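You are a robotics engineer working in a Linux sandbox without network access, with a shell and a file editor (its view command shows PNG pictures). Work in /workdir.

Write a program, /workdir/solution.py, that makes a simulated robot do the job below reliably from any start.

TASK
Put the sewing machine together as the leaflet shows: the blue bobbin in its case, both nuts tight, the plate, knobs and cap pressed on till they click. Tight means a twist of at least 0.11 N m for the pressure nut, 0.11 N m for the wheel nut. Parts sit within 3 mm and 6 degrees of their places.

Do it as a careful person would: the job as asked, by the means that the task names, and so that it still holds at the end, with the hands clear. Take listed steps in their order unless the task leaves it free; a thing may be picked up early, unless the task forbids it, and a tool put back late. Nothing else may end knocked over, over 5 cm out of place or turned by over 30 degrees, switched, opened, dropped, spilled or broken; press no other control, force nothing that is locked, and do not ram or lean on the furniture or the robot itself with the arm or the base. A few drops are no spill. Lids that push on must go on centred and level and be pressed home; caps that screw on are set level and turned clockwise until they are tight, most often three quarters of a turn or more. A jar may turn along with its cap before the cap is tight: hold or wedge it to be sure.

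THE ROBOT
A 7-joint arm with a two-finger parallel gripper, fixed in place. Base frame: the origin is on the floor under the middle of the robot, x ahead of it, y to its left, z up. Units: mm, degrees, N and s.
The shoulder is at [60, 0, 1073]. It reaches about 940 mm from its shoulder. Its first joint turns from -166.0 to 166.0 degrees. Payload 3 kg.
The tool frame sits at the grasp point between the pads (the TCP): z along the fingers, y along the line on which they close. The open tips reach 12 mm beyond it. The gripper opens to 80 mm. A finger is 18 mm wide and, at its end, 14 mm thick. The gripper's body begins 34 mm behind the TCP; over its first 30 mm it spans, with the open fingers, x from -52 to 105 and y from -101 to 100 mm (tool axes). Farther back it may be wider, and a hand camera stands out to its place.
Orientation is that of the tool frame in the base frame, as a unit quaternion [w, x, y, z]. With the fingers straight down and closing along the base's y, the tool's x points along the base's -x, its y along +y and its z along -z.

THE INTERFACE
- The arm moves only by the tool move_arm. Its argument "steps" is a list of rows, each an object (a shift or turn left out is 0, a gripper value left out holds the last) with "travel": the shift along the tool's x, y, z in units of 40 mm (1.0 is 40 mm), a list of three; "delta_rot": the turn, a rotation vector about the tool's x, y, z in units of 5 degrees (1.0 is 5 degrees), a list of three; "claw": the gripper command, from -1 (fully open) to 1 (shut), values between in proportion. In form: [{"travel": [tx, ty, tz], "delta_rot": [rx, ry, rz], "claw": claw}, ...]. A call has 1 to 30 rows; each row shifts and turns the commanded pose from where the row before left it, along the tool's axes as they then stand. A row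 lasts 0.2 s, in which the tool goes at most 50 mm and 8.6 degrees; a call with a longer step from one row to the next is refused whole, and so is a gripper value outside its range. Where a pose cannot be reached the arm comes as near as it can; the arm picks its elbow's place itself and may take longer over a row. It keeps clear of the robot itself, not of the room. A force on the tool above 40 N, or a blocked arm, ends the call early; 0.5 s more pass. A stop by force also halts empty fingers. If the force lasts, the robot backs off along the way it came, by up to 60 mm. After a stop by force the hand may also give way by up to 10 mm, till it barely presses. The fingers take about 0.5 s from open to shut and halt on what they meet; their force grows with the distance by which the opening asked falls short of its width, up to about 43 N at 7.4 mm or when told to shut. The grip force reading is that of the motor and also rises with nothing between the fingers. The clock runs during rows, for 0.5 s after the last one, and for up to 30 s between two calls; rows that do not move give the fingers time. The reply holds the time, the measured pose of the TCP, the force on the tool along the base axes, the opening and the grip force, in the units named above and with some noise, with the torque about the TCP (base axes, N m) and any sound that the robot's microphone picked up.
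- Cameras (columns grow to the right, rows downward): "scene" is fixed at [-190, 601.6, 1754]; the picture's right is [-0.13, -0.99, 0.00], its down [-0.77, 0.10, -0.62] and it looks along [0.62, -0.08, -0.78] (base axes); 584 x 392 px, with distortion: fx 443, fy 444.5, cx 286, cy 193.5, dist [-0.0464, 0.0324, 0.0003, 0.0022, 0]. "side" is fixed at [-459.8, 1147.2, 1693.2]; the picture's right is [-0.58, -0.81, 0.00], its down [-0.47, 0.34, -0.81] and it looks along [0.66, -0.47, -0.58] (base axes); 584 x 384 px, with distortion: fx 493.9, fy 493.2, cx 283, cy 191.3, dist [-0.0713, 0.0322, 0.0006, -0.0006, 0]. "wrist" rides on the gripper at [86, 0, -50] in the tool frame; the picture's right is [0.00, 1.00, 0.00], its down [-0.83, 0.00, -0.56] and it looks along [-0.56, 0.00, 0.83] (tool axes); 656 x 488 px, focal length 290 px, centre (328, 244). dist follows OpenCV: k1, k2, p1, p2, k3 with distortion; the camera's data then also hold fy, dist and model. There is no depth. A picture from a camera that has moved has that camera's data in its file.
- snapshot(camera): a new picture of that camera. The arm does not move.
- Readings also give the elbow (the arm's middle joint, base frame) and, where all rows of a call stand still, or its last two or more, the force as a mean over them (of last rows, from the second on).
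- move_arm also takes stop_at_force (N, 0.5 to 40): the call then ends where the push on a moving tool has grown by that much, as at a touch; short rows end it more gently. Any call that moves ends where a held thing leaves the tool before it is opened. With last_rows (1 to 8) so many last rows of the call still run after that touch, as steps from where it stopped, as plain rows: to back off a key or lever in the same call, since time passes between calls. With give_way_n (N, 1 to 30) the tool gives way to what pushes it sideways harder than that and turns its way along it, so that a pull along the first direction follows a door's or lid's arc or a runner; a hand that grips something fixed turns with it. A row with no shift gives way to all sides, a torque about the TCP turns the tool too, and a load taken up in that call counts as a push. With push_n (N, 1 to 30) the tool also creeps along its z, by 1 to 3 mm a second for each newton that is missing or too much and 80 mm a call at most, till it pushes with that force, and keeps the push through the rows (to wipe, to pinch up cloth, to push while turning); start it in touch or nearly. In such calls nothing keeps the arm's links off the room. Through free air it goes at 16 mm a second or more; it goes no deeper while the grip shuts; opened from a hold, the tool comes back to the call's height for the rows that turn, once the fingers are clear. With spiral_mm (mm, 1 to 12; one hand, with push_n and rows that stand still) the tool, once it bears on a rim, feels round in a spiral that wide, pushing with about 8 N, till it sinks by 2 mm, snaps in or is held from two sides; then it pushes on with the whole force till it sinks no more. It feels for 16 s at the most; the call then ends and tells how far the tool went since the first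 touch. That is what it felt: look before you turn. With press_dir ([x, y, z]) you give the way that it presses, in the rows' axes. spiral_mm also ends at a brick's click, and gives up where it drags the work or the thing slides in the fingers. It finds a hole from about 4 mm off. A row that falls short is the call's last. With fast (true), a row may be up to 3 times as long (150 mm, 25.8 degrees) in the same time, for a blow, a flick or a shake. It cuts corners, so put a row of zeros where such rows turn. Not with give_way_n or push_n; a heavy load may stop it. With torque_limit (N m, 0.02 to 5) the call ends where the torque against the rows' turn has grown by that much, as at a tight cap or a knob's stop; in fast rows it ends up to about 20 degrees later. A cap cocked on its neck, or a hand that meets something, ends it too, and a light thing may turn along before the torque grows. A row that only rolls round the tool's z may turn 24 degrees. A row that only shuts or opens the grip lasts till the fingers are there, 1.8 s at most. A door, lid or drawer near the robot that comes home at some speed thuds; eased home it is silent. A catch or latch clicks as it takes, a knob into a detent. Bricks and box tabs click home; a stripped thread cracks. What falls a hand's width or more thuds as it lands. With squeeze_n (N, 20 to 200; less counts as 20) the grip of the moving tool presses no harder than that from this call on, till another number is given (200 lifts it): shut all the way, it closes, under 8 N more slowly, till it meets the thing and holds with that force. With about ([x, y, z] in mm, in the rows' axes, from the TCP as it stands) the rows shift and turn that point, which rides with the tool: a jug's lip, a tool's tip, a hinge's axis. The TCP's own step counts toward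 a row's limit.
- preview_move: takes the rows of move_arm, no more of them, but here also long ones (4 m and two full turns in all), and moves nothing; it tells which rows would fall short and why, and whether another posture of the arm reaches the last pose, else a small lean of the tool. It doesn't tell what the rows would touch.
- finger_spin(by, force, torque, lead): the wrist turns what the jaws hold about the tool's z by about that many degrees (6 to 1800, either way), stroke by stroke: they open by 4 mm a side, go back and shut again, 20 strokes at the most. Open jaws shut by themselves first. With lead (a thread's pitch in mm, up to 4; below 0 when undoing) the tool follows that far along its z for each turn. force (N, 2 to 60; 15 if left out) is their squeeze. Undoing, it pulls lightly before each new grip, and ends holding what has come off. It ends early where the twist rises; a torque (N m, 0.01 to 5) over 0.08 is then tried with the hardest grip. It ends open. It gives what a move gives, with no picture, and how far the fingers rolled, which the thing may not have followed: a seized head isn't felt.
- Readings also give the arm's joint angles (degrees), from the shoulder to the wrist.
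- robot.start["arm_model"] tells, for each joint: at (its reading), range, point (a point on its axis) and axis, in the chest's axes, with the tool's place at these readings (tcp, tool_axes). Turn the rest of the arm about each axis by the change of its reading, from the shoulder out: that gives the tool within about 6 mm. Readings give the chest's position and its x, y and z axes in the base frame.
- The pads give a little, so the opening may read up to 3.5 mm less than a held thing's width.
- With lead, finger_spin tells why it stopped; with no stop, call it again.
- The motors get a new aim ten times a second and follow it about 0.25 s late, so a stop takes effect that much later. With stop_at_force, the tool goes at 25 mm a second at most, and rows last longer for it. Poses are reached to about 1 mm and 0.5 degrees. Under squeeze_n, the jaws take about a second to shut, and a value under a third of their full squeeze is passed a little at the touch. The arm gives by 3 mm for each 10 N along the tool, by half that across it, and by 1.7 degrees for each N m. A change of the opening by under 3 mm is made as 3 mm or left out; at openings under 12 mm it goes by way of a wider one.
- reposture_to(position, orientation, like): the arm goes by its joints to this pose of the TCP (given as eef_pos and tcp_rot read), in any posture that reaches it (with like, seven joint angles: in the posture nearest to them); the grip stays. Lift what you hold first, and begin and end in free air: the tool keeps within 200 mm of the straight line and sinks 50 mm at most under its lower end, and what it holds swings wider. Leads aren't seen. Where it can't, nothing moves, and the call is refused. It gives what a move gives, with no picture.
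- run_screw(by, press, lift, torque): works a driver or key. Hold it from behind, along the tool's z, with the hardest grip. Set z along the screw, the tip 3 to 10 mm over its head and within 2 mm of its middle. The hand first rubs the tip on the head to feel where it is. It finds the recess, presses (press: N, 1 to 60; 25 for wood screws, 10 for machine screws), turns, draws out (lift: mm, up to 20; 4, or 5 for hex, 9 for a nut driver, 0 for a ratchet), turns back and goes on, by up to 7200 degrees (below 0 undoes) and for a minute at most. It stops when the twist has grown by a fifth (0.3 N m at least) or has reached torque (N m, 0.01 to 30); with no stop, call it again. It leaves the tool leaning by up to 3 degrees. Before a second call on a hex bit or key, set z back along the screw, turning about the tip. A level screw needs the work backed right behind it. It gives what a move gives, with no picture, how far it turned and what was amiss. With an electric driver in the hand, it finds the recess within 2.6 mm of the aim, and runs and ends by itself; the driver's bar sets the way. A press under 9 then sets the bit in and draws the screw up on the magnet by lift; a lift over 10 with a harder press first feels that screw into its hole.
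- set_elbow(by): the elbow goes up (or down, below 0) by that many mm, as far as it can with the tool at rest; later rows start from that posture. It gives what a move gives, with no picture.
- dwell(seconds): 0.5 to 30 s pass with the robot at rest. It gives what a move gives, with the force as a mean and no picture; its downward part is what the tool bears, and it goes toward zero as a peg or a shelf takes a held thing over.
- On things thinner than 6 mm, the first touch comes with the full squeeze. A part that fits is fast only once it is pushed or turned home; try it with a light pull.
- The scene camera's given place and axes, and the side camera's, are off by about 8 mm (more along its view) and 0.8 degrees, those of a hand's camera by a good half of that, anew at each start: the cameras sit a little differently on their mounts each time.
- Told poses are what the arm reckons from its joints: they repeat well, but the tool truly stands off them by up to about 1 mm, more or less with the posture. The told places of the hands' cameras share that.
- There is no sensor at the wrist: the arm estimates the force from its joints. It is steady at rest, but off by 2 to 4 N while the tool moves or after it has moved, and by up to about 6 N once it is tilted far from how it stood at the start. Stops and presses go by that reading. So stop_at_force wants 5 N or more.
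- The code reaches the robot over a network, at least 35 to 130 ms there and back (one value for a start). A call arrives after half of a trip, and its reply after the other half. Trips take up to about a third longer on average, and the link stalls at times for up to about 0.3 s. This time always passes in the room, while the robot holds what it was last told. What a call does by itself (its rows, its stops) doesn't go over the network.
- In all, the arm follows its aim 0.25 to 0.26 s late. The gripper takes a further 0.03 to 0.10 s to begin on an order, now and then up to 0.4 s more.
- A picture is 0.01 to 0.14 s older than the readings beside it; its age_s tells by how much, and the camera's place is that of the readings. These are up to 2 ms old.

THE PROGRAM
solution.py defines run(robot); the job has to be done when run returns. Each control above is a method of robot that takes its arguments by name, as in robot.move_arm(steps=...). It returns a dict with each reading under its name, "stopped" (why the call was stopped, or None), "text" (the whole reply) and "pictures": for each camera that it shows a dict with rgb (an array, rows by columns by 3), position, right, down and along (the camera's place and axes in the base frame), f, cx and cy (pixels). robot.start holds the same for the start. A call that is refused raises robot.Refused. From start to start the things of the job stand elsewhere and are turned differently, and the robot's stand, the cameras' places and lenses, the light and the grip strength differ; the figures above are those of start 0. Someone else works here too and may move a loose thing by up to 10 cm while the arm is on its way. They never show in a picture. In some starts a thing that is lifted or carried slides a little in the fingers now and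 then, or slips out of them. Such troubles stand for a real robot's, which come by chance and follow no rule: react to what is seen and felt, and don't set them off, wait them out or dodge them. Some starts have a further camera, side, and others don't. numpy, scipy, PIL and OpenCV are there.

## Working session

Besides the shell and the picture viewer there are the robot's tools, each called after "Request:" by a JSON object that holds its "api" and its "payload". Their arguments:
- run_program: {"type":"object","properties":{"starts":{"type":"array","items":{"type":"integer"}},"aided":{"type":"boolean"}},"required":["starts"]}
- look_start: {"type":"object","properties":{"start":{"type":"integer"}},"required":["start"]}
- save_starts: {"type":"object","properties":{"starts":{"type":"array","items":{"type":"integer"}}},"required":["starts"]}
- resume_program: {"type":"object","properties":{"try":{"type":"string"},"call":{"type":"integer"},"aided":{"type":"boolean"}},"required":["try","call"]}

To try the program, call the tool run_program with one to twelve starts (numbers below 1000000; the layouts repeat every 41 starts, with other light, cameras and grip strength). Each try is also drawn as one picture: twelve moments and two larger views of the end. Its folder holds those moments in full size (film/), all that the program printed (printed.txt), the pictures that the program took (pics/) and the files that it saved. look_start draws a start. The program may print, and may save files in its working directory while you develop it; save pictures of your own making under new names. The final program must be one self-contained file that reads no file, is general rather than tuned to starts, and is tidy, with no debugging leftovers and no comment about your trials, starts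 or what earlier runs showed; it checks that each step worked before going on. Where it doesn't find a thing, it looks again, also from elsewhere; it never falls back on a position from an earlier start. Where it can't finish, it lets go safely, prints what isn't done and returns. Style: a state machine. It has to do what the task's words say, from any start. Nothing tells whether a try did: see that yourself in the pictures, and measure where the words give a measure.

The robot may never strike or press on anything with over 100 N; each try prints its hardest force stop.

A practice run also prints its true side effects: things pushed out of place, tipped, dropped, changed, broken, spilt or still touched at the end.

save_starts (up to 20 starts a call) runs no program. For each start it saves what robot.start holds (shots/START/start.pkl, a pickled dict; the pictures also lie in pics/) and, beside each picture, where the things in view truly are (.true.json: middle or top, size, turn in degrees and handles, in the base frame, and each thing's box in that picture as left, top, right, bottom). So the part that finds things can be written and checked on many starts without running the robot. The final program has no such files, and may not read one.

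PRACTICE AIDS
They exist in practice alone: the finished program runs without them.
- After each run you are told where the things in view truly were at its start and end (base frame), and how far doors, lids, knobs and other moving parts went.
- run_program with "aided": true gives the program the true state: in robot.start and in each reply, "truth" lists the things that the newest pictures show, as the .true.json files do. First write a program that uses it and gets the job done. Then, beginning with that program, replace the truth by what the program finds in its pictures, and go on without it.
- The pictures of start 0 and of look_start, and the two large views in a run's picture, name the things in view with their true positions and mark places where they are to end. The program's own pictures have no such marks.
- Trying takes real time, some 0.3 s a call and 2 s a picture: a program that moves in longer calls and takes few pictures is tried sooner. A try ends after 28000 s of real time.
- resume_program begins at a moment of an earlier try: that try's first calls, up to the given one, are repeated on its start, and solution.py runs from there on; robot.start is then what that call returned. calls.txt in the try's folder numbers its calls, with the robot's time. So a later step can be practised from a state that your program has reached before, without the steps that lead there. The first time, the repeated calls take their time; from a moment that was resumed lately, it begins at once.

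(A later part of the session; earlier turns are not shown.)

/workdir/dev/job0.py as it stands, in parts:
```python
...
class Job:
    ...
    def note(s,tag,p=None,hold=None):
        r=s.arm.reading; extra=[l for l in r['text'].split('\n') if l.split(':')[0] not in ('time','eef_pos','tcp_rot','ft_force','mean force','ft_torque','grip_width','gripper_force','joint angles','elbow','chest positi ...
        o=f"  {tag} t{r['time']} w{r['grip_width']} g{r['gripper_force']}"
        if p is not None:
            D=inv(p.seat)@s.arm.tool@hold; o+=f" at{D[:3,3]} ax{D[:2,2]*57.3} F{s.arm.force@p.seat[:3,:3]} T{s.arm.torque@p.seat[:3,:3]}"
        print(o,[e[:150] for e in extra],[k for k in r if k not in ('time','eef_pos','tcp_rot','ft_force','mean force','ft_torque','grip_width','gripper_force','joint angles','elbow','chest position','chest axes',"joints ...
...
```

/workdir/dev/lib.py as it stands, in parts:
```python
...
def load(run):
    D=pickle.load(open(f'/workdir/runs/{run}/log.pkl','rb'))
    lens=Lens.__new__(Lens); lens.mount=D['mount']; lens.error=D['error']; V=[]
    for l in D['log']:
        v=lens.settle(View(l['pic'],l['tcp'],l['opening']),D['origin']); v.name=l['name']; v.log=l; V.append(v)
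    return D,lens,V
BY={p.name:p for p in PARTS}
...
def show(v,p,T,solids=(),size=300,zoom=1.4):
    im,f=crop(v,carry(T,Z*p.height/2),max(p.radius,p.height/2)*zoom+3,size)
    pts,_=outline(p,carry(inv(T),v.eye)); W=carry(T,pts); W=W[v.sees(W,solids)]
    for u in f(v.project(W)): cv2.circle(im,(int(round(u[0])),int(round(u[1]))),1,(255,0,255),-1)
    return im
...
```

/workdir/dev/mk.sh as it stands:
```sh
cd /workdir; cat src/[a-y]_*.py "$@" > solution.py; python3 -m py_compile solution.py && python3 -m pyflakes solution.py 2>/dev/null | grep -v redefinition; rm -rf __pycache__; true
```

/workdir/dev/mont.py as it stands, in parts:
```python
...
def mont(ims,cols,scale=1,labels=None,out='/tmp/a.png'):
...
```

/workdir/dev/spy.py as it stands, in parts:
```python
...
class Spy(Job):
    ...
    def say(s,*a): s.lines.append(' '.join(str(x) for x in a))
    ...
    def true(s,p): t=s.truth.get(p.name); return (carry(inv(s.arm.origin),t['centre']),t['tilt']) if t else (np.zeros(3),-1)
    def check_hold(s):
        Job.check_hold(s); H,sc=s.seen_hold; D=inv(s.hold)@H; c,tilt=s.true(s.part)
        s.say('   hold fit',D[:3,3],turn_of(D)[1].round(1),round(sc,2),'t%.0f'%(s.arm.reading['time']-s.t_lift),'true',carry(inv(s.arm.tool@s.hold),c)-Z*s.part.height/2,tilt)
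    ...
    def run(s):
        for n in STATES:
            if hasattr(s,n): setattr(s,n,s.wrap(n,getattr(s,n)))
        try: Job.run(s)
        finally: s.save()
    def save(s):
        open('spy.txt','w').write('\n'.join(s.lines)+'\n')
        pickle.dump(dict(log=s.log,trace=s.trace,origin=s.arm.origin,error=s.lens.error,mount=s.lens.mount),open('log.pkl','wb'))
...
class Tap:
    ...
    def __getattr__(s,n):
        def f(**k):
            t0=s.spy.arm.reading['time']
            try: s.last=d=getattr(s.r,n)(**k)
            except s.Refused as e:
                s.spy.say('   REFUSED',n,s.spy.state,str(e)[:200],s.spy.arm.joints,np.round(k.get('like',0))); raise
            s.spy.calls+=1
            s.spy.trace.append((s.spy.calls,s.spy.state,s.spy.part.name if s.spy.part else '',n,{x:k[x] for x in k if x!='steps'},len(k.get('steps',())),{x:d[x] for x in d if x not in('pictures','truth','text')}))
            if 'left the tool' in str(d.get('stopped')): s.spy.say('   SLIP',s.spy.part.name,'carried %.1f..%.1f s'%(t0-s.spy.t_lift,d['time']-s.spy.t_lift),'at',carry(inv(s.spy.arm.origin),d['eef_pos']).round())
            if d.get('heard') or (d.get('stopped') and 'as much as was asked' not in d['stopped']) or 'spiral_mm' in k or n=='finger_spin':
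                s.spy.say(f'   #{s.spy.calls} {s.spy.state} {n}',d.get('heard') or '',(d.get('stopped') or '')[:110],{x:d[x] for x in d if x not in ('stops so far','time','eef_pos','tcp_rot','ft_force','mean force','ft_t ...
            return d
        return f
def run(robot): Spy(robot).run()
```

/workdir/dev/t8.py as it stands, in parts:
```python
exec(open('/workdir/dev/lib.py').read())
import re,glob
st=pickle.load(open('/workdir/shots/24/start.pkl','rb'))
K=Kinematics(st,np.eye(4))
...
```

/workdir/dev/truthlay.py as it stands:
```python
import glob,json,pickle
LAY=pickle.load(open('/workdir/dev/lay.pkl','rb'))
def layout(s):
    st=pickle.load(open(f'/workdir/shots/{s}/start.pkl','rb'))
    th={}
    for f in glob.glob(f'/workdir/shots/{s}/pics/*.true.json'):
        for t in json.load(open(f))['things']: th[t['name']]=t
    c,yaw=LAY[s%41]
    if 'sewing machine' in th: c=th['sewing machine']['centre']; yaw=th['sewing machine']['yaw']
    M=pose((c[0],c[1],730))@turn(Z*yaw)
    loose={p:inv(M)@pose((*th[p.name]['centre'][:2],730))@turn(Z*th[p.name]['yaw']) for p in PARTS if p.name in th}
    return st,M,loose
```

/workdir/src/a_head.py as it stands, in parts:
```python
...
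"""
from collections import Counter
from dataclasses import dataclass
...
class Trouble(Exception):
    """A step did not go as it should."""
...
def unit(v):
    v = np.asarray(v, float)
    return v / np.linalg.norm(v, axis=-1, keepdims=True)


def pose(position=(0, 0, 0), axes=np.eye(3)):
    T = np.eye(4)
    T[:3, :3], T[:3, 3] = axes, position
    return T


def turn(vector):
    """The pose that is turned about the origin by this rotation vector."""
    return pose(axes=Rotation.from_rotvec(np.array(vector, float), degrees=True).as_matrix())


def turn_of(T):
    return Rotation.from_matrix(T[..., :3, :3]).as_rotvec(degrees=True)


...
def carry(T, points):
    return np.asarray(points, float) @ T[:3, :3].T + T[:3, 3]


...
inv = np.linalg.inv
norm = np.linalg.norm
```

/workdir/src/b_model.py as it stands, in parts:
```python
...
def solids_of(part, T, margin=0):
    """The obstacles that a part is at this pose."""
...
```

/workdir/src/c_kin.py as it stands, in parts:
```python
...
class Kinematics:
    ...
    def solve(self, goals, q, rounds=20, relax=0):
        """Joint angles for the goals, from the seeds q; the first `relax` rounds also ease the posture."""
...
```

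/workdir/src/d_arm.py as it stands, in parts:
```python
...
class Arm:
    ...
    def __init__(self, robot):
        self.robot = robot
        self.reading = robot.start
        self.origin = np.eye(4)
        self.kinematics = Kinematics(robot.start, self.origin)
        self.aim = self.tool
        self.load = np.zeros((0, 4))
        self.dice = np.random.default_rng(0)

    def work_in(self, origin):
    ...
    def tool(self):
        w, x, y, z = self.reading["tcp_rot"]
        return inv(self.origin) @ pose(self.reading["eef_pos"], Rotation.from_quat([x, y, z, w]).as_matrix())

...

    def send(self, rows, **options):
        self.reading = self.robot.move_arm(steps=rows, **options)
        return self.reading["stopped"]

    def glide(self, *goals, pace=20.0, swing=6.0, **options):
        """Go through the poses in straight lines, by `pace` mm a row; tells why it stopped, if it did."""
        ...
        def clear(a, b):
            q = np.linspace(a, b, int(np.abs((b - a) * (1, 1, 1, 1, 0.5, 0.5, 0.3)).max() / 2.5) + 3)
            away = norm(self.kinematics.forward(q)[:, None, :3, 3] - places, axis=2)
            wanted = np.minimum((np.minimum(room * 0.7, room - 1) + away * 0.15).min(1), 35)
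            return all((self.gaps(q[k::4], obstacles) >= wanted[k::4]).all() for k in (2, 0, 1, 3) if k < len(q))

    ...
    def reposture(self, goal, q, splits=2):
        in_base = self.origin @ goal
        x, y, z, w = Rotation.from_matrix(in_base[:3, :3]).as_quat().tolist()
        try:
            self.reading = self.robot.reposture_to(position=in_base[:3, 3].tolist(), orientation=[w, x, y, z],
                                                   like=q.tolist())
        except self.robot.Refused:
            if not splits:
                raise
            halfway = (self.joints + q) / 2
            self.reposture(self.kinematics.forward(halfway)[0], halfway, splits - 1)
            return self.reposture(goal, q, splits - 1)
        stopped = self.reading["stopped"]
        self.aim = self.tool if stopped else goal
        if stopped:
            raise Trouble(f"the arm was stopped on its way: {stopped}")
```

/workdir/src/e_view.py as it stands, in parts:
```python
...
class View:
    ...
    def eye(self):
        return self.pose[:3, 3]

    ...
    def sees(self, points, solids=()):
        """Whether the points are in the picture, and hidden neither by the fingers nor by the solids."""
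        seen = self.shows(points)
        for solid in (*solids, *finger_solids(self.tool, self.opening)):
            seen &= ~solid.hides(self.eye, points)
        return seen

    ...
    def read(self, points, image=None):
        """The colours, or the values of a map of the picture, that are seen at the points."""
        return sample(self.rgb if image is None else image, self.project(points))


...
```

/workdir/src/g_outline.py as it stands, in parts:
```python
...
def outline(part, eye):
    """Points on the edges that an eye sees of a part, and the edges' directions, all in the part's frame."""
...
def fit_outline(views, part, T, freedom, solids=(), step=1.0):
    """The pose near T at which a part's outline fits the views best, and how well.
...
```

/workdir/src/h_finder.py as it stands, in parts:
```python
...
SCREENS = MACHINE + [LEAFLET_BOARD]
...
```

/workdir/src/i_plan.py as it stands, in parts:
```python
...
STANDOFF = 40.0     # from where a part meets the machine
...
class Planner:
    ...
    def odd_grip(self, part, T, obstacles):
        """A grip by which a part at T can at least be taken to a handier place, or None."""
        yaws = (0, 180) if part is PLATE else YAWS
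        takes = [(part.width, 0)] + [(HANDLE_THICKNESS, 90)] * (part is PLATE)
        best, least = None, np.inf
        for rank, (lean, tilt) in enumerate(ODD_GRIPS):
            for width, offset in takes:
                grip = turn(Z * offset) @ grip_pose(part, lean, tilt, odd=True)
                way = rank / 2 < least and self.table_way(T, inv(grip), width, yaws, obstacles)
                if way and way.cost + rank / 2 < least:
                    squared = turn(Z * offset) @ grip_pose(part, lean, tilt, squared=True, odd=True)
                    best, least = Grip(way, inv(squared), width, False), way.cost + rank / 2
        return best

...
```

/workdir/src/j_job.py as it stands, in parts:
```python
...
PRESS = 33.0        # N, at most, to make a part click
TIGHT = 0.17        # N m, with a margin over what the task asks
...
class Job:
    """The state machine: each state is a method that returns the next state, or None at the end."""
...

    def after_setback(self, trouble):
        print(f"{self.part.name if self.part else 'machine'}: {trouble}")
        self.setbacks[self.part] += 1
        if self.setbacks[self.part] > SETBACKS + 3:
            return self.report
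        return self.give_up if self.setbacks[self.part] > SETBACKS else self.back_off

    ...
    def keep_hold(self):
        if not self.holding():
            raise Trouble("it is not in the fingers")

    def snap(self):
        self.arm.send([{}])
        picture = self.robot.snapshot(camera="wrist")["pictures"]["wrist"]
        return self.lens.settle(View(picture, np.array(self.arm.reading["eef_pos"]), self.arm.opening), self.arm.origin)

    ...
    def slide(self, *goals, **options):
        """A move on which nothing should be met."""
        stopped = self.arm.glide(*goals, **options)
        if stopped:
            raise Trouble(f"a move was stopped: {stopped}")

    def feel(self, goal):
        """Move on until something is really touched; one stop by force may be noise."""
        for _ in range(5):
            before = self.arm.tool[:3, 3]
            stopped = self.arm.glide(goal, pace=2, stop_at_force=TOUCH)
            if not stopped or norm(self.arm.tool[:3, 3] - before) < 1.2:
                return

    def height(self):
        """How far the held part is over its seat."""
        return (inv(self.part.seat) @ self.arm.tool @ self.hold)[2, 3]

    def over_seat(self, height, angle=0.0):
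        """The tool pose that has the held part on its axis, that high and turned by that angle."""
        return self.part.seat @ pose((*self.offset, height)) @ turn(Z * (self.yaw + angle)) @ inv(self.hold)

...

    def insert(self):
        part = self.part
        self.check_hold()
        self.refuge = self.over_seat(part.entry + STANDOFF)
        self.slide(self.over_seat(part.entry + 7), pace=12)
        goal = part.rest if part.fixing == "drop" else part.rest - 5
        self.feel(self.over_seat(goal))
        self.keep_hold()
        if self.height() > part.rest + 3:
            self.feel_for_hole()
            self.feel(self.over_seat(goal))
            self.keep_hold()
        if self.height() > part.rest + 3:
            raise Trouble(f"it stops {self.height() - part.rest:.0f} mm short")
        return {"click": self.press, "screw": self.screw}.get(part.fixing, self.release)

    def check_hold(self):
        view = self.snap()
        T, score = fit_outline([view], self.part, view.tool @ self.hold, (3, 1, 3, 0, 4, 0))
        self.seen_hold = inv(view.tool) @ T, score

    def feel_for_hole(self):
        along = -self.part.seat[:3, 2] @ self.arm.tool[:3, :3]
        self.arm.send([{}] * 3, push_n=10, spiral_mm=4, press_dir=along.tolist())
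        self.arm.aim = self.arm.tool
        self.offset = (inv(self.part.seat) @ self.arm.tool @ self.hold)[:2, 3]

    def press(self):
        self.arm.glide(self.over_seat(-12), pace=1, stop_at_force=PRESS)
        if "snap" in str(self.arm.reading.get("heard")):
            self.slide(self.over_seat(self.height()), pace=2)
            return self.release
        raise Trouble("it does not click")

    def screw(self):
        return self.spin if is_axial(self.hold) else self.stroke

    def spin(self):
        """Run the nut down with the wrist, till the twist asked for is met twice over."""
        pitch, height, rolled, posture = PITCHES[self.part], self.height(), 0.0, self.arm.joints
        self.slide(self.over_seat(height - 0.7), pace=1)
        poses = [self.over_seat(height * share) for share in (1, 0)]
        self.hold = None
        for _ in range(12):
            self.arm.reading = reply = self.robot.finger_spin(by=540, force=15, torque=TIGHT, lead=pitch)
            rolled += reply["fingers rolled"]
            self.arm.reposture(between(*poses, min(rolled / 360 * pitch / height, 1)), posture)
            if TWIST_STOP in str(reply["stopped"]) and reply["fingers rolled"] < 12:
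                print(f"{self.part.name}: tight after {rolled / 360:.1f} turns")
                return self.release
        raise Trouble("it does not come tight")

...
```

```bash
cd /workdir; python3 - <<'E'
p='src/d_arm.py'; s=open(p).read()
s=s.replace('''        self.load = np.zeros((0, 4))
''','''        self.load = np.zeros((0, 4))
        self.sounds = []
''')
s=s.replace('''    def send(self, rows, **options):
        self.reading = self.robot.move_arm(steps=rows, **options)
        return self.reading["stopped"]
''','''    def note(self, reply):
        """Keep a reply's readings and sounds; tells why the call was stopped, if it was."""
        self.reading = reply
        self.sounds += re.findall(r"[a-z]+", str(reply.get("heard") or ""))
        return reply["stopped"]

    def send(self, rows, **options):
        return self.note(self.robot.move_arm(steps=rows, **options))
''')
s=s.replace('''            self.reading = self.robot.reposture_to(position=in_base[:3, 3].tolist(), orientation=[w, x, y, z],
                                                   like=q.tolist())
''','''            stopped = self.note(self.robot.reposture_to(position=in_base[:3, 3].tolist(), orientation=[w, x, y, z],
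                                                        like=q.tolist()))
''').replace('''        stopped = self.reading["stopped"]
        self.aim = self.tool if''','''        self.aim = self.tool if''')
open(p,'w').write(s)
p='src/a_head.py'; s=open(p).read()
s=s.replace("from collections","import re\nfrom collections")
open(p,'w').write(s)
p='src/i_plan.py'; s=open(p).read()
s=s.replace('''                way = rank / 2 < least and''','''                deep = 1.5 + (width + 19) * np.sin(np.radians(abs(tilt))) < part.height - 3
                way = deep and rank / 2 < least and''')
open(p,'w').write(s)
p='src/j_job.py'; s=open(p).read()
a=s.index('    def insert(self)'); b=s.index('    def screw(self)')
s=s[:a]+'''    def insert(self):
        part = self.part
        self.check_hold()
        self.arm.sounds.clear()
        self.refuge = self.over_seat(part.entry + STANDOFF)
        self.slide(self.over_seat(part.entry + 7), pace=12)
        goal = part.rest if part.fixing == "drop" else part.rest - 5
        for attempt in range(3):
            if attempt:
                self.feel_for_hole()
            self.feel(self.over_seat(goal))
            self.keep_hold()
            if self.height() < part.rest + 3:
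                return {"click": self.press, "screw": self.screw}.get(part.fixing, self.release)
        raise Trouble(f"it stops {self.height() - part.rest:.0f} mm short")

    def check_hold(self):
        """See how the part sits in the fingers; a picture tells little along its line of sight."""
        view = self.snap()
        expected = view.tool @ self.hold
        T, score = fit_outline([view], self.part, expected, (7, 0, 10, 0, 9, 0), step=1.2)
        change, sight = inv(expected) @ T, unit(carry(inv(expected), view.eye) - Z * self.part.height / 2)
        shift, doubt = change[:3, 3], 0.3 ** 2 * np.eye(3) + 1.5 ** 2 * np.outer(sight, sight)
        spread = 0.6 ** 2 * np.eye(3)
        if shift @ np.linalg.solve(spread + doubt, shift) > 9:
            down = self.part.seat[2, :3] @ turn(Z * self.yaw)[:3, :3]
            spread = spread + 4 ** 2 * (np.outer(Z, Z) + np.outer(down, down))
        self.seen_hold = self.hold, change, score
        self.hold = self.hold @ pose(spread @ np.linalg.solve(spread + doubt, shift) * (1, 0, 1))

    def feel_for_hole(self):
        along = -self.part.seat[:3, 2] @ self.arm.tool[:3, :3]
        self.arm.send([{}] * 3, push_n=10, spiral_mm=4, press_dir=along.tolist())
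        self.arm.aim = self.arm.tool
        self.offset = (inv(self.part.seat) @ self.arm.tool @ self.hold)[:2, 3]

    def clicked(self):
        return [sound for sound in self.arm.sounds if sound in ("snap", "pop")][-1:] == ["snap"]

    def press(self):
        for attempt in range(3):
            if attempt:
                self.slide(self.over_seat(self.height() + 4), pace=2)
                self.feel(self.over_seat(-6))
                self.feel_for_hole()
            if not self.clicked():
                self.arm.glide(self.over_seat(self.height() - 14), pace=1, stop_at_force=PRESS)
            self.slide(self.over_seat(self.height()), pace=2)
            if self.clicked():
                return self.release
        raise Trouble("it does not click")

'''+s[b:]
s=s.replace('''            self.arm.reading = reply = self.robot.finger_spin(by=540, force=15, torque=TIGHT, lead=pitch)
''','''            reply = self.robot.finger_spin(by=540, force=15, torque=TIGHT, lead=pitch)
            self.arm.note(reply)
''')
open(p,'w').write(s)
p='dev/spy.py'; s=open(p).read()
a=s.index("        Job.check_hold(s)"); b=s.index("    def after_setback")
s=s[:a]+'''        Job.check_hold(s); H,D,sc=s.seen_hold; c,tilt=s.true(s.part); tr=carry(inv(s.arm.tool@H),c)-Z*s.part.height/2; est=(inv(H)@s.hold)[:3,3]
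        s.say('   SLID' if norm(tr)>2 or norm(est)>2 else '   hold',s.part.name,D[:3,3],turn_of(D)[1].round(1),round(sc,2),'t%.0f'%(s.arm.reading['time']-s.t_lift),'est',est,'true',tr,tilt)
'''+s[b:]
s=s.replace("or 'spiral_mm' in k or n=='finger_spin'","or 'spiral_mm' in k")
s=s.replace("        finally: s.save()","        except Exception: print(traceback.format_exc()[-600:])\n        finally: s.save()")
s=s.replace("def run(robot): Spy(robot).run()","""import builtins
def print(*a):
    if not any(w in str(a[0]) for w in('in place','tight after')): builtins.print(*[str(x)[:600 if 'File' in str(x) else 70] for x in a])
def run(robot): Spy(robot).run()""")
open(p,'w').write(s)
E
sh dev/mk.sh dev/spy.py; cat > dev/sp.sh <<'E'
#!/bin/sh
# notable lines of the spy logs
for d in "$@"; do echo "== $d"; grep -v "choose\|^#[0-9]* \(grasp\|insert\|press\|verify\|spin\|survey\|back_off\|set_down\)\|^   hold\|press move_arm snap\|finger_spin" $d/spy.txt | sed 's/; the commanded pose.*{/ {/; s/; the commanded pose.*one//; s/np.float64//; s/array//' | cut -c1-170 | head -${N:-25}; done
E
chmod +x dev/sp.sh; (python3 dev/t7.py $(seq 0 20) > /tmp/f1.txt &  python3 dev/t7.py $(seq 21 40) > /tmp/f2.txt; wait); cat /tmp/f1.txt /tmp/f2.txt | grep "\[" | cut -c1-330
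```

```text
 0 n12 10:0 10:0 [cover plate w26 lean30 tilt0 c0.7 ->[ -80. -189.]] 10:1 0:0 0:1 30:1 15:0 30:1 40:1 0:1 0:0 30:1 t7
 3 n12 10:0 [wound bobbin: NO GRIP] 10:1 0:0 0:4 0:0 0:0 15:1 0:0 0:0 0:0 15:0 t3
 4 n12 10:0 10:1 10:0 0:0 0:0 0:0 30:0 early [wheel nut: NO GRIP] 30:1 [wheel nut: NO GRIP] 0:0 0:0 30:1 t8
 5 n12 [bobbin case w35 lean30 tilt0 c0.8 ->[ 140. -212.]] 10:0 10:0 10:1 0:1 0:2 30:1 15:1 40:2 30:1 15:1 0:0 40:1 t7
 7 n12 10:0 10:0 [cover plate w9 lean0 tilt0 c0.3 ->[-320. -189.]] 10:1 0:1 0:0 0:0 30:1 40:1 40:1 0:0 0:0 0:0 t5
 9 n12 10:0 10:0 10:0 0:0 0:0 30:0 15:0 [hand wheel w34 lean46 tilt-8 c5.5 ->[-300. -178.]] 15:0 15:0 30:2 0:0 0:0 t8
17 n12 10:0 [wound bobbin: NO GRIP] 10:0 15:1 0:1 30:1 15:0 15:0 15:0 15:1 30:1 0:0 t5
23 n12 10:0 [wound bobbin w21 lean30 tilt0 c0.7 ->[ -40. -220.]] 10:0 10:1 0:1 0:0 0:0 0:0 30:1 0:0 0:0 0:1 0:0 t4
27 n12 10:0 10:0 [cover plate w26 lean15 tilt0 c2.4 ->[-280. -189.]] 10:0 0:0 [pressure nut w23 lean15 tilt0 c2.3 ->[-180. -204.]] 0:0 40:0 30:1 15:1 0:0 0:1 0:0 0:0 t5
31 n12 10:0 10:0 [cover plate w9 lean15 tilt0 c0.6 ->[-340. -174.]] 10:0 0:1 0:2 30:1 30:1 15:1 15:1 0:1 0:0 0:1 t4
40 n12 10:0 10:1 10:0 0:1 0:0 30:0 15:0 early [reel cap w26 lean45 tilt0 c0.7 ->[ -20. -187.]] 15:0 15:0 15:1 0:0 0:0 t5
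```

Request:
{"api": "run_program", "payload": {"starts": [0,5,7,9,10,23,27,40], "aided": true}}

```text
start 0: the program ran to its end; ended at 1295 s after 784 calls; force stops 0; side effects: none; picture: runs/022_start0/film.png
truly, at the start (base frame, mm): bobbin case middle [292.0, 506.0, 738.0], turned 52.0 degrees; wound bobbin middle [357.0, 508.0, 736.0], turned 32.0 degrees; presser spring middle [187.0, 576.0, 740.0], turned 41.0 degrees; hand wheel middle [828.0, 159.0, 748.0], turned -29.0 degrees; thread reel middle [633.0, 150.0, 752.0], turned 4.0 degrees; empty bobbin middle [491.0, 400.0, 736.0], turned -78.0 degrees; cover plate middle [294.0, 794.0, 738.0], turned 25.0 degrees; pressure nut middle [351.0, 685.0, 737.0], turned -92.0 degrees; tension knob middle [479.0, 270.0, 740.0], turned -180.0 degrees; stitch knob middle [572.0, 266.0, 741.0], turned 140.0 degrees; wheel nut middle [662.0, 219.0, 738.0], turned -129.0 degrees; reel cap middle [792.0, 295.0, 737.0], turned -56.0 degrees
truly, at the end (base frame, mm): bobbin case middle [463.0, 616.0, 773.0], turned -128.0 degrees; wound bobbin middle [463.0, 616.0, 775.0], turned -13.0 degrees; presser spring middle [529.0, 576.0, 972.0], turned 116.0 degrees; hand wheel middle [707.0, 389.0, 930.0], turned 45.0 degrees; thread reel middle [633.0, 150.0, 752.0], turned 4.0 degrees; empty bobbin middle [491.0, 400.0, 736.0], turned -78.0 degrees; cover plate middle [463.0, 616.0, 790.0], turned -45.0 degrees; pressure nut middle [529.0, 576.0, 989.0], turned -76.0 degrees; tension knob middle [499.0, 543.0, 895.0], turned -45.0 degrees; stitch knob middle [628.0, 402.0, 855.0], turned -45.0 degrees; wheel nut middle [726.0, 370.0, 930.0], turned 45.0 degrees; sewing machine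 middle [580.0, 516.0, 872.0], turned -45.0 degrees
wheel nut: tight at about 0.20 N m
empty bobbin: it is not between the fingers
empty bobbin: it is not between the fingers
empty bobbin: it is not between the fingers
empty bobbin: it is not between the fingers
empty bobbin: it is not between the fingers
empty bobbin: it is not between the fingers
empty bobbin: it is not between the fingers
empty bobbin: it is not between the fingers
Not done: empty bobbin, thread reel, reel cap

start 5: the program ran to its end; ended at 484 s after 339 calls; force stops 0; side effects: none; picture: runs/022_start5/film.png
truly, at the start (base frame, mm): bobbin case middle [278.0, 824.0, 738.0], turned -41.0 degrees; wound bobbin middle [264.0, 535.0, 736.0], turned 56.0 degrees; presser spring middle [212.0, 591.0, 740.0], turned -161.0 degrees; hand wheel middle [843.0, 374.0, 748.0], turned -39.0 degrees; thread reel middle [371.0, 428.0, 752.0], turned 46.0 degrees; empty bobbin middle [334.0, 749.0, 736.0], turned 77.0 degrees; cover plate middle [249.0, 665.0, 738.0], turned 20.0 degrees; pressure nut middle [345.0, 700.0, 737.0], turned -145.0 degrees; tension knob middle [381.0, 501.0, 740.0], turned 171.0 degrees; stitch knob middle [451.0, 400.0, 741.0], turned 158.0 degrees; wheel nut middle [648.0, 222.0, 738.0], turned 107.0 degrees; reel cap middle [723.0, 348.0, 737.0], turned -108.0 degrees
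truly, at the end (base frame, mm): bobbin case middle [427.0, 651.0, 773.0], turned -59.0 degrees; wound bobbin middle [428.0, 651.0, 775.0], turned -33.0 degrees; presser spring middle [494.0, 612.0, 972.0], turned 151.0 degrees; hand wheel middle [843.0, 374.0, 748.0], turned -39.0 degrees; thread reel middle [371.0, 428.0, 752.0], turned 46.0 degrees; empty bobbin middle [334.0, 749.0, 736.0], turned 77.0 degrees; cover plate middle [428.0, 651.0, 790.0], turned -45.0 degrees; pressure nut middle [345.0, 700.0, 737.0], turned -145.0 degrees; tension knob middle [381.0, 501.0, 740.0], turned 171.0 degrees; stitch knob middle [451.0, 400.0, 741.0], turned 158.0 degrees; wheel nut middle [648.0, 222.0, 738.0], turned 107.0 degrees; reel cap middle [723.0, 348.0, 737.0], turned -108.0 degrees; sewing machine middle [544.0, 552.0, 872.0], turned -45.0 degrees; leaflet middle [494.0, 983.0, 863.0], turned -32.0 degrees
pressure nut: it is not between the fingers
pressure nut: it is not between the fingers
pressure nut: it is not between the fingers
pressure nut: it is not between the fingers
pressure nut: it is not between the fingers
pressure nut: it is not between the fingers
pressure nut: it is not between the fingers
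pressure nut: it is not between the fingers
Not done: pressure nut, stitch knob, tension knob, hand wheel, wheel n

start 7: the program ran to its end; ended at 367 s after 294 calls; force stops 0; side effects: none; picture: runs/022_start7/film.png
truly, at the start (base frame, mm): bobbin case middle [343.0, 330.0, 738.0], turned -63.0 degrees; wound bobbin middle [316.0, 605.0, 736.0], turned 152.0 degrees; presser spring middle [397.0, 441.0, 740.0], turned -57.0 degrees; hand wheel middle [777.0, 42.0, 748.0], turned 52.0 degrees; thread reel middle [331.0, 400.0, 752.0], turned -156.0 degrees; empty bobbin middle [368.0, 618.0, 736.0], turned 154.0 degrees; cover plate middle [452.0, 313.0, 738.0], turned 119.0 degrees; pressure nut middle [395.0, 377.0, 737.0], turned 101.0 degrees; tension knob middle [554.0, 245.0, 740.0], turned 73.0 degrees; stitch knob middle [634.0, 111.0, 741.0], turned 113.0 degrees; wheel nut middle [818.0, 174.0, 738.0], turned -153.0 degrees; reel cap middle [617.0, 191.0, 737.0], turned -112.0 degrees
truly, at the end (base frame, mm): bobbin case middle [499.0, 509.0, 773.0], turned 87.0 degrees; wound bobbin middle [499.0, 509.0, 775.0], turned 127.0 degrees; presser spring middle [397.0, 441.0, 740.0], turned -57.0 degrees; hand wheel middle [777.0, 42.0, 748.0], turned 52.0 degrees; thread reel middle [331.0, 400.0, 752.0], turned -156.0 degrees; empty bobbin middle [368.0, 618.0, 736.0], turned 154.0 degrees; cover plate middle [499.0, 510.0, 790.0], turned 135.0 degrees; pressure nut middle [395.0, 377.0, 737.0], turned 101.0 degrees; tension knob middle [554.0, 245.0, 740.0], turned 73.0 degrees; stitch knob middle [634.0, 111.0, 741.0], turned 113.0 degrees; wheel nut middle [818.0, 174.0, 738.0], turned -153.0 degrees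; reel cap middle [617.0, 191.0, 737.0], turned -112.0 degrees; sewing machine middle [615.0, 410.0, 872.0], turned -45.0 degrees; leaflet middle [592.0, 824.0, 863.0], turned -33.0 degrees
cover plate: a move was stopped: stopped in row 5: the held thing left
presser spring: it is not between the fingers
presser spring: it is not between the fingers
presser spring: it is not between the fingers
presser spring: it is not between the fingers
presser spring: it is not between the fingers
presser spring: it is not between the fingers
presser spring: it is not between the fingers
presser spring: it is not between the fingers
Not done: presser spring, pressure nut, stitch knob, tension knob, han

start 9: the program ran to its end; ended at 766 s after 421 calls; force stops 0; side effects: sewing wheel is still touched; picture: runs/022_start9/film.png
truly, at the start (base frame, mm): bobbin case middle [583.0, 436.0, 738.0], turned -144.0 degrees; wound bobbin middle [541.0, 256.0, 736.0], turned -89.0 degrees; presser spring middle [617.0, 110.0, 740.0], turned 149.0 degrees; hand wheel middle [895.0, -282.0, 748.0], turned 143.0 degrees; thread reel middle [560.0, -266.0, 752.0], turned -130.0 degrees; empty bobbin middle [824.0, 342.0, 736.0], turned 3.0 degrees; cover plate middle [697.0, 418.0, 738.0], turned -95.0 degrees; pressure nut middle [594.0, -81.0, 737.0], turned 94.0 degrees; tension knob middle [637.0, 173.0, 740.0], turned -43.0 degrees; stitch knob middle [574.0, 175.0, 741.0], turned 160.0 degrees; wheel nut middle [576.0, 64.0, 738.0], turned 119.0 degrees; reel cap middle [658.0, -263.0, 737.0], turned 87.0 degrees
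truly, at the end (base frame, mm): bobbin case middle [763.0, 208.0, 773.0], turned 81.0 degrees; wound bobbin middle [763.0, 207.0, 775.0], turned -148.0 degrees; presser spring middle [782.0, 132.0, 972.0], turned -76.0 degrees; hand wheel middle [587.0, 354.0, 748.0], turned -92.0 degrees; thread reel middle [560.0, -266.0, 752.0], turned -130.0 degrees; empty bobbin middle [824.0, 342.0, 736.0], turned 3.0 degrees; cover plate middle [763.0, 208.0, 790.0], turned 90.0 degrees; pressure nut middle [781.0, 133.0, 989.0], turned -132.0 degrees; tension knob middle [737.0, 131.0, 895.0], turned -90.0 degrees; stitch knob middle [728.0, -60.0, 855.0], turned -90.0 degrees; wheel nut middle [576.0, 64.0, 738.0], turned 119.0 degrees; reel cap middle [658.0, -263.0, 737.0], turned 87.0 degrees; sewing machine middle [775.0, 55.0, 872.0], turned -90.0 degrees; leaflet middle [1033.0, 413.0, 863.0], turned -78.0 degrees
hand wheel: it stops 24 mm short
hand wheel: a move was stopped: stopped in row 5: the held thing left 
hand wheel: it stops 34 mm short
hand wheel: it is no longer where it was
hand wheel: the fingers met something on their way down
hand wheel: the fingers met something on their way down
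hand wheel: the fingers met something on their way down
hand wheel: the fingers met something on their way down
Not done: hand wheel, wheel nut, empty bobbin, thread reel, reel cap

start 10: the program ran to its end; ended at 796 s after 369 calls; force stops 0; side effects: none; picture: runs/022_start10/film.png
truly, at the start (base frame, mm): bobbin case middle [214.0, 565.0, 738.0], turned -5.0 degrees; wound bobbin middle [299.0, 497.0, 736.0], turned -91.0 degrees; presser spring middle [757.0, 263.0, 740.0], turned -144.0 degrees; hand wheel middle [927.0, 189.0, 748.0], turned 55.0 degrees; thread reel middle [410.0, 459.0, 752.0], turned -112.0 degrees; empty bobbin middle [278.0, 719.0, 736.0], turned -143.0 degrees; cover plate middle [393.0, 726.0, 738.0], turned 126.0 degrees; pressure nut middle [358.0, 438.0, 737.0], turned 54.0 degrees; tension knob middle [343.0, 616.0, 740.0], turned -18.0 degrees; stitch knob middle [499.0, 377.0, 741.0], turned 21.0 degrees; wheel nut middle [514.0, 268.0, 738.0], turned -105.0 degrees; reel cap middle [622.0, 244.0, 737.0], turned 130.0 degrees
truly, at the end (base frame, mm): bobbin case middle [499.0, 580.0, 773.0], turned 146.0 degrees; wound bobbin middle [499.0, 580.0, 775.0], turned -150.0 degrees; presser spring middle [564.0, 541.0, 972.0], turned -129.0 degrees; hand wheel middle [927.0, 189.0, 748.0], turned 55.0 degrees; thread reel middle [410.0, 459.0, 752.0], turned -112.0 degrees; empty bobbin middle [278.0, 719.0, 736.0], turned -143.0 degrees; cover plate middle [499.0, 581.0, 790.0], turned -45.0 degrees; pressure nut middle [564.0, 540.0, 989.0], turned -115.0 degrees; tension knob middle [343.0, 616.0, 740.0], turned -18.0 degrees; stitch knob middle [499.0, 377.0, 741.0], turned 21.0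 degrees; wheel nut middle [514.0, 268.0, 738.0], turned -105.0 degrees; reel cap middle [622.0, 244.0, 737.0], turned 130.0 degrees; sewing machine middle [615.0, 481.0, 872.0], turned -45.0 degrees
pressure nut: it is not between the fingers
pressure nut: it does not come tight
pressure nut: it is no longer where it was
pressure nut: it is no longer where it was
pressure nut: the hand cannot get at it
pressure nut: the hand cannot get at it
pressure nut: the hand cannot get at it
pressure nut: the hand cannot get at it
Not done: pressure nut, stitch knob, tension knob, hand wheel, wheel n

start 23: the program ran to its end; ended at 1073 s after 547 calls; force stops 0; side effects: none; picture: runs/022_start23/film.png
truly, at the start (base frame, mm): bobbin case middle [5.0, 715.0, 738.0], turned -84.0 degrees; wound bobbin middle [164.0, 833.0, 736.0], turned -132.0 degrees; presser spring middle [142.0, 775.0, 740.0], turned -70.0 degrees; hand wheel middle [690.0, 472.0, 748.0], turned -66.0 degrees; thread reel middle [521.0, 379.0, 752.0], turned 65.0 degrees; empty bobbin middle [135.0, 728.0, 736.0], turned 13.0 degrees; cover plate middle [58.0, 790.0, 738.0], turned 16.0 degrees; pressure nut middle [367.0, 392.0, 737.0], turned 175.0 degrees; tension knob middle [168.0, 579.0, 740.0], turned -69.0 degrees; stitch knob middle [313.0, 489.0, 741.0], turned -74.0 degrees; wheel nut middle [539.0, 248.0, 738.0], turned 149.0 degrees; reel cap middle [437.0, 342.0, 737.0], turned 14.0 degrees; sewing machine middle [403.0, 622.0, 872.0], turned -45.0 degrees
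truly, at the end (base frame, mm): bobbin case middle [287.0, 722.0, 773.0], turned 96.0 degrees; wound bobbin middle [287.0, 721.0, 775.0], turned -101.0 degrees; presser spring middle [352.0, 682.0, 972.0], turned -10.0 degrees; hand wheel middle [530.0, 495.0, 930.0], turned -135.0 degrees; thread reel middle [421.0, 605.0, 980.0], turned -175.0 degrees; empty bobbin middle [486.0, 539.0, 976.0], turned 28.0 degrees; cover plate middle [286.0, 722.0, 790.0], turned 135.0 degrees; pressure nut middle [352.0, 682.0, 989.0], turned -32.0 degrees; tension knob middle [323.0, 649.0, 895.0], turned -45.0 degrees; stitch knob middle [451.0, 508.0, 855.0], turned 135.0 degrees; wheel nut middle [549.0, 476.0, 930.0], turned 45.0 degrees; reel cap middle [421.0, 605.0, 1010.0], turned 149.0 degrees; sewing machine middle [403.0, 622.0, 872.0], turned -45.0 degrees
cover plate: it is not between the fingers
hand wheel: it stops 25 mm short
The machine is put together.

start 27: the program ran to its end; ended at 410 s after 303 calls; force stops 0; side effects: none; picture: runs/022_start27/film.png
truly, at the start (base frame, mm): bobbin case middle [83.0, 648.0, 738.0], turned -155.0 degrees; wound bobbin middle [267.0, 353.0, 736.0], turned 88.0 degrees; presser spring middle [581.0, 267.0, 740.0], turned 134.0 degrees; hand wheel middle [775.0, 374.0, 748.0], turned 51.0 degrees; thread reel middle [451.0, 162.0, 752.0], turned -127.0 degrees; empty bobbin middle [183.0, 664.0, 736.0], turned -43.0 degrees; cover plate middle [257.0, 766.0, 738.0], turned -45.0 degrees; pressure nut middle [208.0, 543.0, 737.0], turned -94.0 degrees; tension knob middle [260.0, 481.0, 740.0], turned 26.0 degrees; stitch knob middle [542.0, 150.0, 741.0], turned -49.0 degrees; wheel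 nut middle [524.0, 221.0, 738.0], turned -135.0 degrees; reel cap middle [328.0, 304.0, 737.0], turned -102.0 degrees
truly, at the end (base frame, mm): bobbin case middle [321.0, 616.0, 773.0], turned 86.0 degrees; wound bobbin middle [321.0, 616.0, 775.0], turned 163.0 degrees; presser spring middle [387.0, 576.0, 972.0], turned 179.0 degrees; hand wheel middle [775.0, 374.0, 748.0], turned 51.0 degrees; thread reel middle [451.0, 162.0, 752.0], turned -127.0 degrees; empty bobbin middle [183.0, 664.0, 736.0], turned -43.0 degrees; cover plate middle [322.0, 616.0, 790.0], turned 135.0 degrees; pressure nut middle [208.0, 543.0, 737.0], turned -94.0 degrees; tension knob middle [260.0, 481.0, 740.0], turned 26.0 degrees; stitch knob middle [542.0, 150.0, 741.0], turned -49.0 degrees; wheel nut middle [524.0, 221.0, 738.0], turned -135.0 degrees; reel cap middle [328.0, 304.0, 737.0], turned -102.0 degrees; sewing machine middle [438.0, 516.0, 872.0], turned -45.0 degrees; leaflet middle [382.0, 934.0, 863.0], turned -32.0 degrees
pressure nut: it is not between the fingers
pressure nut: it is not between the fingers
pressure nut: it is not between the fingers
pressure nut: it is not between the fingers
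pressure nut: it is not between the fingers
pressure nut: it is not between the fingers
pressure nut: it is not between the fingers
pressure nut: it is not between the fingers
Not done: pressure nut, stitch knob, tension knob, hand wheel, wheel n

start 40: the program ran to its end; ended at 1313 s after 798 calls; force stops 0; side effects: none; picture: runs/022_start40/film.png
truly, at the start (base frame, mm): bobbin case middle [131.0, 584.0, 738.0], turned 5.0 degrees; wound bobbin middle [312.0, 776.0, 736.0], turned 135.0 degrees; presser spring middle [292.0, 537.0, 740.0], turned -137.0 degrees; hand wheel middle [781.0, 180.0, 748.0], turned 0.0 degrees; thread reel middle [624.0, 133.0, 752.0], turned 116.0 degrees; empty bobbin middle [342.0, 503.0, 736.0], turned 149.0 degrees; cover plate middle [145.0, 758.0, 738.0], turned -64.0 degrees; pressure nut middle [240.0, 671.0, 737.0], turned -100.0 degrees; tension knob middle [345.0, 437.0, 740.0], turned 68.0 degrees; stitch knob middle [581.0, 186.0, 741.0], turned -97.0 degrees; wheel nut middle [524.0, 295.0, 738.0], turned -160.0 degrees; reel cap middle [675.0, 318.0, 737.0], turned -83.0 degrees; sewing machine middle [509.0, 516.0, 872.0], turned -45.0 degrees
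truly, at the end (base frame, mm): bobbin case middle [393.0, 616.0, 773.0], turned 173.0 degrees; wound bobbin middle [392.0, 616.0, 775.0], turned 15.0 degrees; hand wheel middle [636.0, 389.0, 930.0], turned 45.0 degrees; thread reel middle [527.0, 498.0, 980.0], turned -109.0 degrees; empty bobbin middle [593.0, 433.0, 976.0], turned 88.0 degrees; cover plate middle [392.0, 616.0, 790.0], turned 135.0 degrees; pressure nut middle [458.0, 576.0, 989.0], turned -88.0 degrees; tension knob middle [429.0, 543.0, 895.0], turned -45.0 degrees; stitch knob middle [557.0, 402.0, 855.0], turned 135.0 degrees; wheel nut middle [655.0, 370.0, 930.0], turned -135.0 degrees; reel cap middle [527.0, 499.0, 1010.0], turned -68.0 degrees; sewing machine middle [509.0, 516.0, 872.0], turned -45.0 degrees
tension knob: it is no longer where it was
wheel nut: tight at about 0.18 N m
The machine is put together.
```

```bash
cd /workdir; N=40 dev/sp.sh runs/022_start* | grep -v "not between" ; cat > /tmp/x.py <<'E'
exec(open('/workdir/dev/lib.py').read())
ims=[];lab=[]
for r,n in(('0','empty bobbin'),('5','pressure nut'),('7','presser spring'),('10','pressure nut'),('23','cover plate'),('27','pressure nut')):
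    D,lens,V=load('022_start'+r); p=BY[n]
    k=[i for i,v in enumerate(V) if v.name=='grasp '+n][0]; v=V[k]
    t=[t for t in v.log['truth'] if t['name']==n][0]; T=inv(D['origin'])@pose(t['centre'])@turn(Z*t['yaw']); T[2,3]=0
    loose={BY[a]:b for a,b in v.log['loose'].items()}
    scr=SCREENS+[s for q,U in loose.items() for s in solids_of(q,U)]
    pts,_=outline(p,carry(inv(T),v.eye))
    print(r,n,'seen',v.sees(carry(T,pts),scr).sum(),v.sees(carry(T,pts),[]).sum(),len(pts),fit_outline([v],p,T,(3,3,0,0,0,0),scr)[1],fit_outline([v],p,T,(3,3,0,0,0,0))[1])
    ims.append(show(v,p,T,scr,300,2.5)); lab.append(r+n)
mont(ims,6,1,lab)
E
python3 /tmp/x.py
```

```text
== runs/022_start0
   !moved cover plate [-400.   -6.    8.] -> [ -79. -189.    8.] tilt 0 in approach
#635 stroke wheel nut [ 0.02  0.08  0.02 -0.08 -0.11  0.01  0.04 -0.   -0.05 -0.05 -0.03 -0.08 -0.08  0.01 -0.08 -0.04  0.04 -0.02 -0.08 -0.06 -0.04 -0.09  0.   -0.01 -0.
  0.1   0.19  0.09  0.15  0.25]
== runs/022_start10
   SLID bobbin case [-3.4   0.   -3.72] -5.7 0.44 t10 est [-0.56  0.   -2.19] true [-0.54  0.1  -0.72] 0
   SLID cover plate [ 1.05  0.   -2.48] 3.0 0.72 t10 est [ 0.18  0.   -2.89] true [ 0.19  0.05 -3.52] 0
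   TROUBLE it does not come tight 593.0
   !moved pressure nut [-79.   6. 313.] -> [-80.   5. 259.] tilt 0 in search
   TROUBLE it is no longer where it was 655.2
   TROUBLE it is no longer where it was 724.5
   TROUBLE the hand cannot get at it 796.0
   TROUBLE the hand cannot get at it 796.0
   TROUBLE the hand cannot get at it 796.0
   TROUBLE the hand cannot get at it 796.0
== runs/022_start23
   !moved wound bobbin [-320.  -20.    6.] -> [ -42. -220.    6.] tilt 0 in approach
   !moved cover plate [-364. -126.    8.] -> [-393.  -51.    8.] tilt 0 in grasp
   !moved cover plate [-393.  -51.    8.] -> [420. -54.   8.] tilt 0 in approach
   SLID hand wheel [4.08 0.   0.43] -6.8 0.51 t9 est [ 3.71  0.   -0.14] true [ 2.39  0.03 -1.11] 79
   #349 insert move_arm  stopped in row 3: it sank and bears again, or is held from two sides {'grip_width': 32.6, 'the tool went since the first touch': [-2.0, 1.0, -0.9
   #351 insert move_arm  stopped in row 3: it sank and bears again, or is held from two sides {'grip_width': 32.9, 'the tool went since the first touch': [-0.3, 0.1, -0.1
   TROUBLE it stops 25 mm short 651.5
   !moved hand wheel [266.  -0. 197.] -> [419. -40.  18.] tilt 0 in approach
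   SLID hand wheel [ 0.62  0.   -0.29] 2.3 0.48 t8 est [ 0.3   0.   -0.36] true [ 0.46 -0.2  -2.08] 90
== runs/022_start27
   !moved cover plate [-306.   49.    8.] -> [-340. -188.    8.] tilt 0 in approach
== runs/022_start40
   SLID bobbin case [-2.57  0.   -3.48] -6.0 0.39 t10 est [-0.42  0.   -2.32] true [0.91 0.53 0.88] 0
   SLID stitch knob [3.48 0.   0.49] -6.3 0.6 t12 est [ 2.71  0.   -0.85] true [ 1.36 -0.06 -0.24] 86
   !moved tension knob [ -61. -172.   11.] -> [  -2. -126.   11.] tilt 0 in approach
   TROUBLE it is no longer where it was 475.0
   SLID wheel nut [ 2.85  0.   -1.11] -3.7 0.61 t14 est [ 1.83  0.   -2.21] true [ 1.31 -0.1  -1.7 ] 88
#677 stroke wheel nut [ 0.04  0.05 -0.01  0.04  0.01 -0.05  0.11 -0.03  0.03 -0.03  0.04  0.05  0.07 -0.    0.07  0.    0.03 -0.01  0.01  0.05  0.08  0.04  0.01  0.03 -0.
  0.09  0.07  0.15  0.16  0.16  0.21  0.13  0.18  0.18  0.2   0.18  0.25]
   #780 insert move_arm snap stopped in row 4: the force on the tool changed by as much as was asked {'grip_width': 24.9, 'stopped in row 4': "the force on the tool chang
== runs/022_start5
   !moved bobbin case [-382.    4.    8.] -> [ 140. -212.    8.] tilt 0 in approach
   SLID bobbin case [-3.59  0.   -3.72] -5.5 0.39 t11 est [-0.56  0.   -2.33] true [ 0.26  0.54 -1.22] 0
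   SLID cover plate [ 1.47  0.   -2.32] 2.1 0.71 t8 est [ 0.24  0.   -2.82] true [-0.96 -0.36 -2.73] 1
   SLID presser spring [-4.59  0.   -8.11] -1.0 0.65 t10 est [-0.76  0.   -5.85] true [ 0.14 -0.07 -4.3 ] 0
== runs/022_start7
   SLID bobbin case [-3.16  0.   -3.88] -5.3 0.37 t12 est [-0.52  0.   -2.4 ] true [-0.32  0.22 -1.21] 0
   !moved cover plate [ -48. -184.    7.] -> [-319. -189.    7.] tilt 0 in approach
   SLIP cover plate carried 1.4..2.9 s at [-320. -190.   74.]
   #133 lift move_arm  stopped in row 5: the held thing left the tool {'grip_width': 0.0, 'stopped in row 5': 'the held thing left the tool'}
   TROUBLE a move was stopped: stopped in row 5: the held thing left the tool 178.8
== runs/022_start9
   SLID bobbin case [-2.59  0.   -3.31] -5.7 0.37 t9 est [-0.42  0.   -2.21] true [-0.91  0.58 -0.92] 0
   REFUSED reposture_to approach it found no way there; nothing moved [ -15.6   19.4   17.2   91.7  -91.6   22.5 -133.4] [ -45.   46.   34.   55.  -66.   17. -197.]
   SLID hand wheel [ 5.36  0.   -0.31] -8.9 0.6 t9 est [ 5.13  0.   -0.9 ] true [ 2.69  0.34 -1.34] 79
   #296 insert move_arm  stopped in row 3: it sank and bears again, or is held from two sides {'grip_width': 32.8, 'the tool went since the first touch': [0.0, 5.2, -2.4]
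   #298 insert move_arm  stopped in row 3: it sank and bears again, or is held from two sides {'grip_width': 32.8, 'the tool went since the first touch': [0.7, 0.3, -0.1]
   TROUBLE it stops 24 mm short 570.3
   !moved hand wheel [265.   1. 198.] -> [-299. -173.   18.] tilt 0 in approach
   SLIP hand wheel carried 1.3..2.6 s at [-299. -171.   81.]
   #319 lift move_arm  stopped in row 5: the held thing left the tool {'grip_width': 0.0, 'stopped in row 5': 'the held thing left the tool'}
   TROUBLE a move was stopped: stopped in row 5: the held thing left the tool 597.7
   !moved hand wheel [-299. -173.   18.] -> [-295. -174.   18.] tilt 0 in search
   SLID hand wheel [ 5.81  0.   -1.11] -0.0 0.1 t11 est [ 4.45  0.   -3.43] true [13.3   0.35  1.63] 39
   #348 insert move_arm   {'grip_width': 32.8, 'the tool went since the first touch': [-0.8, 0.7, -0.9]}
   #351 insert move_arm   {'grip_width': 32.8, 'the tool went since the first touch': [1.1, 0.0, 1.1]}
   TROUBLE it stops 34 mm short 675.6
   !moved hand wheel [268.   7. 189.] -> [-299. -190.   18.] tilt 180 in approach
   TROUBLE it is no longer where it was 698.2
   TROUBLE the fingers met something on their way down 717.3
   TROUBLE the fingers met something on their way down 734.0
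   TROUBLE the fingers met something on their way down 750.0
   TROUBLE the fingers met something on their way down 766.1
0 empty bobbin seen 0 92 92 0.0 0.13814035850007433
5 pressure nut seen 0 109 109 0.0 0.07196832649253866
7 presser spring seen 0 56 56 0.0 0.02944108544976705
10 pressure nut seen 0 109 109 0.0 0.10182592016009297
23 cover plate seen 22 22 78 0.6767296337659487 0.6767296337659487
27 pressure nut seen 0 109 109 0.0 0.07225852460120862
```

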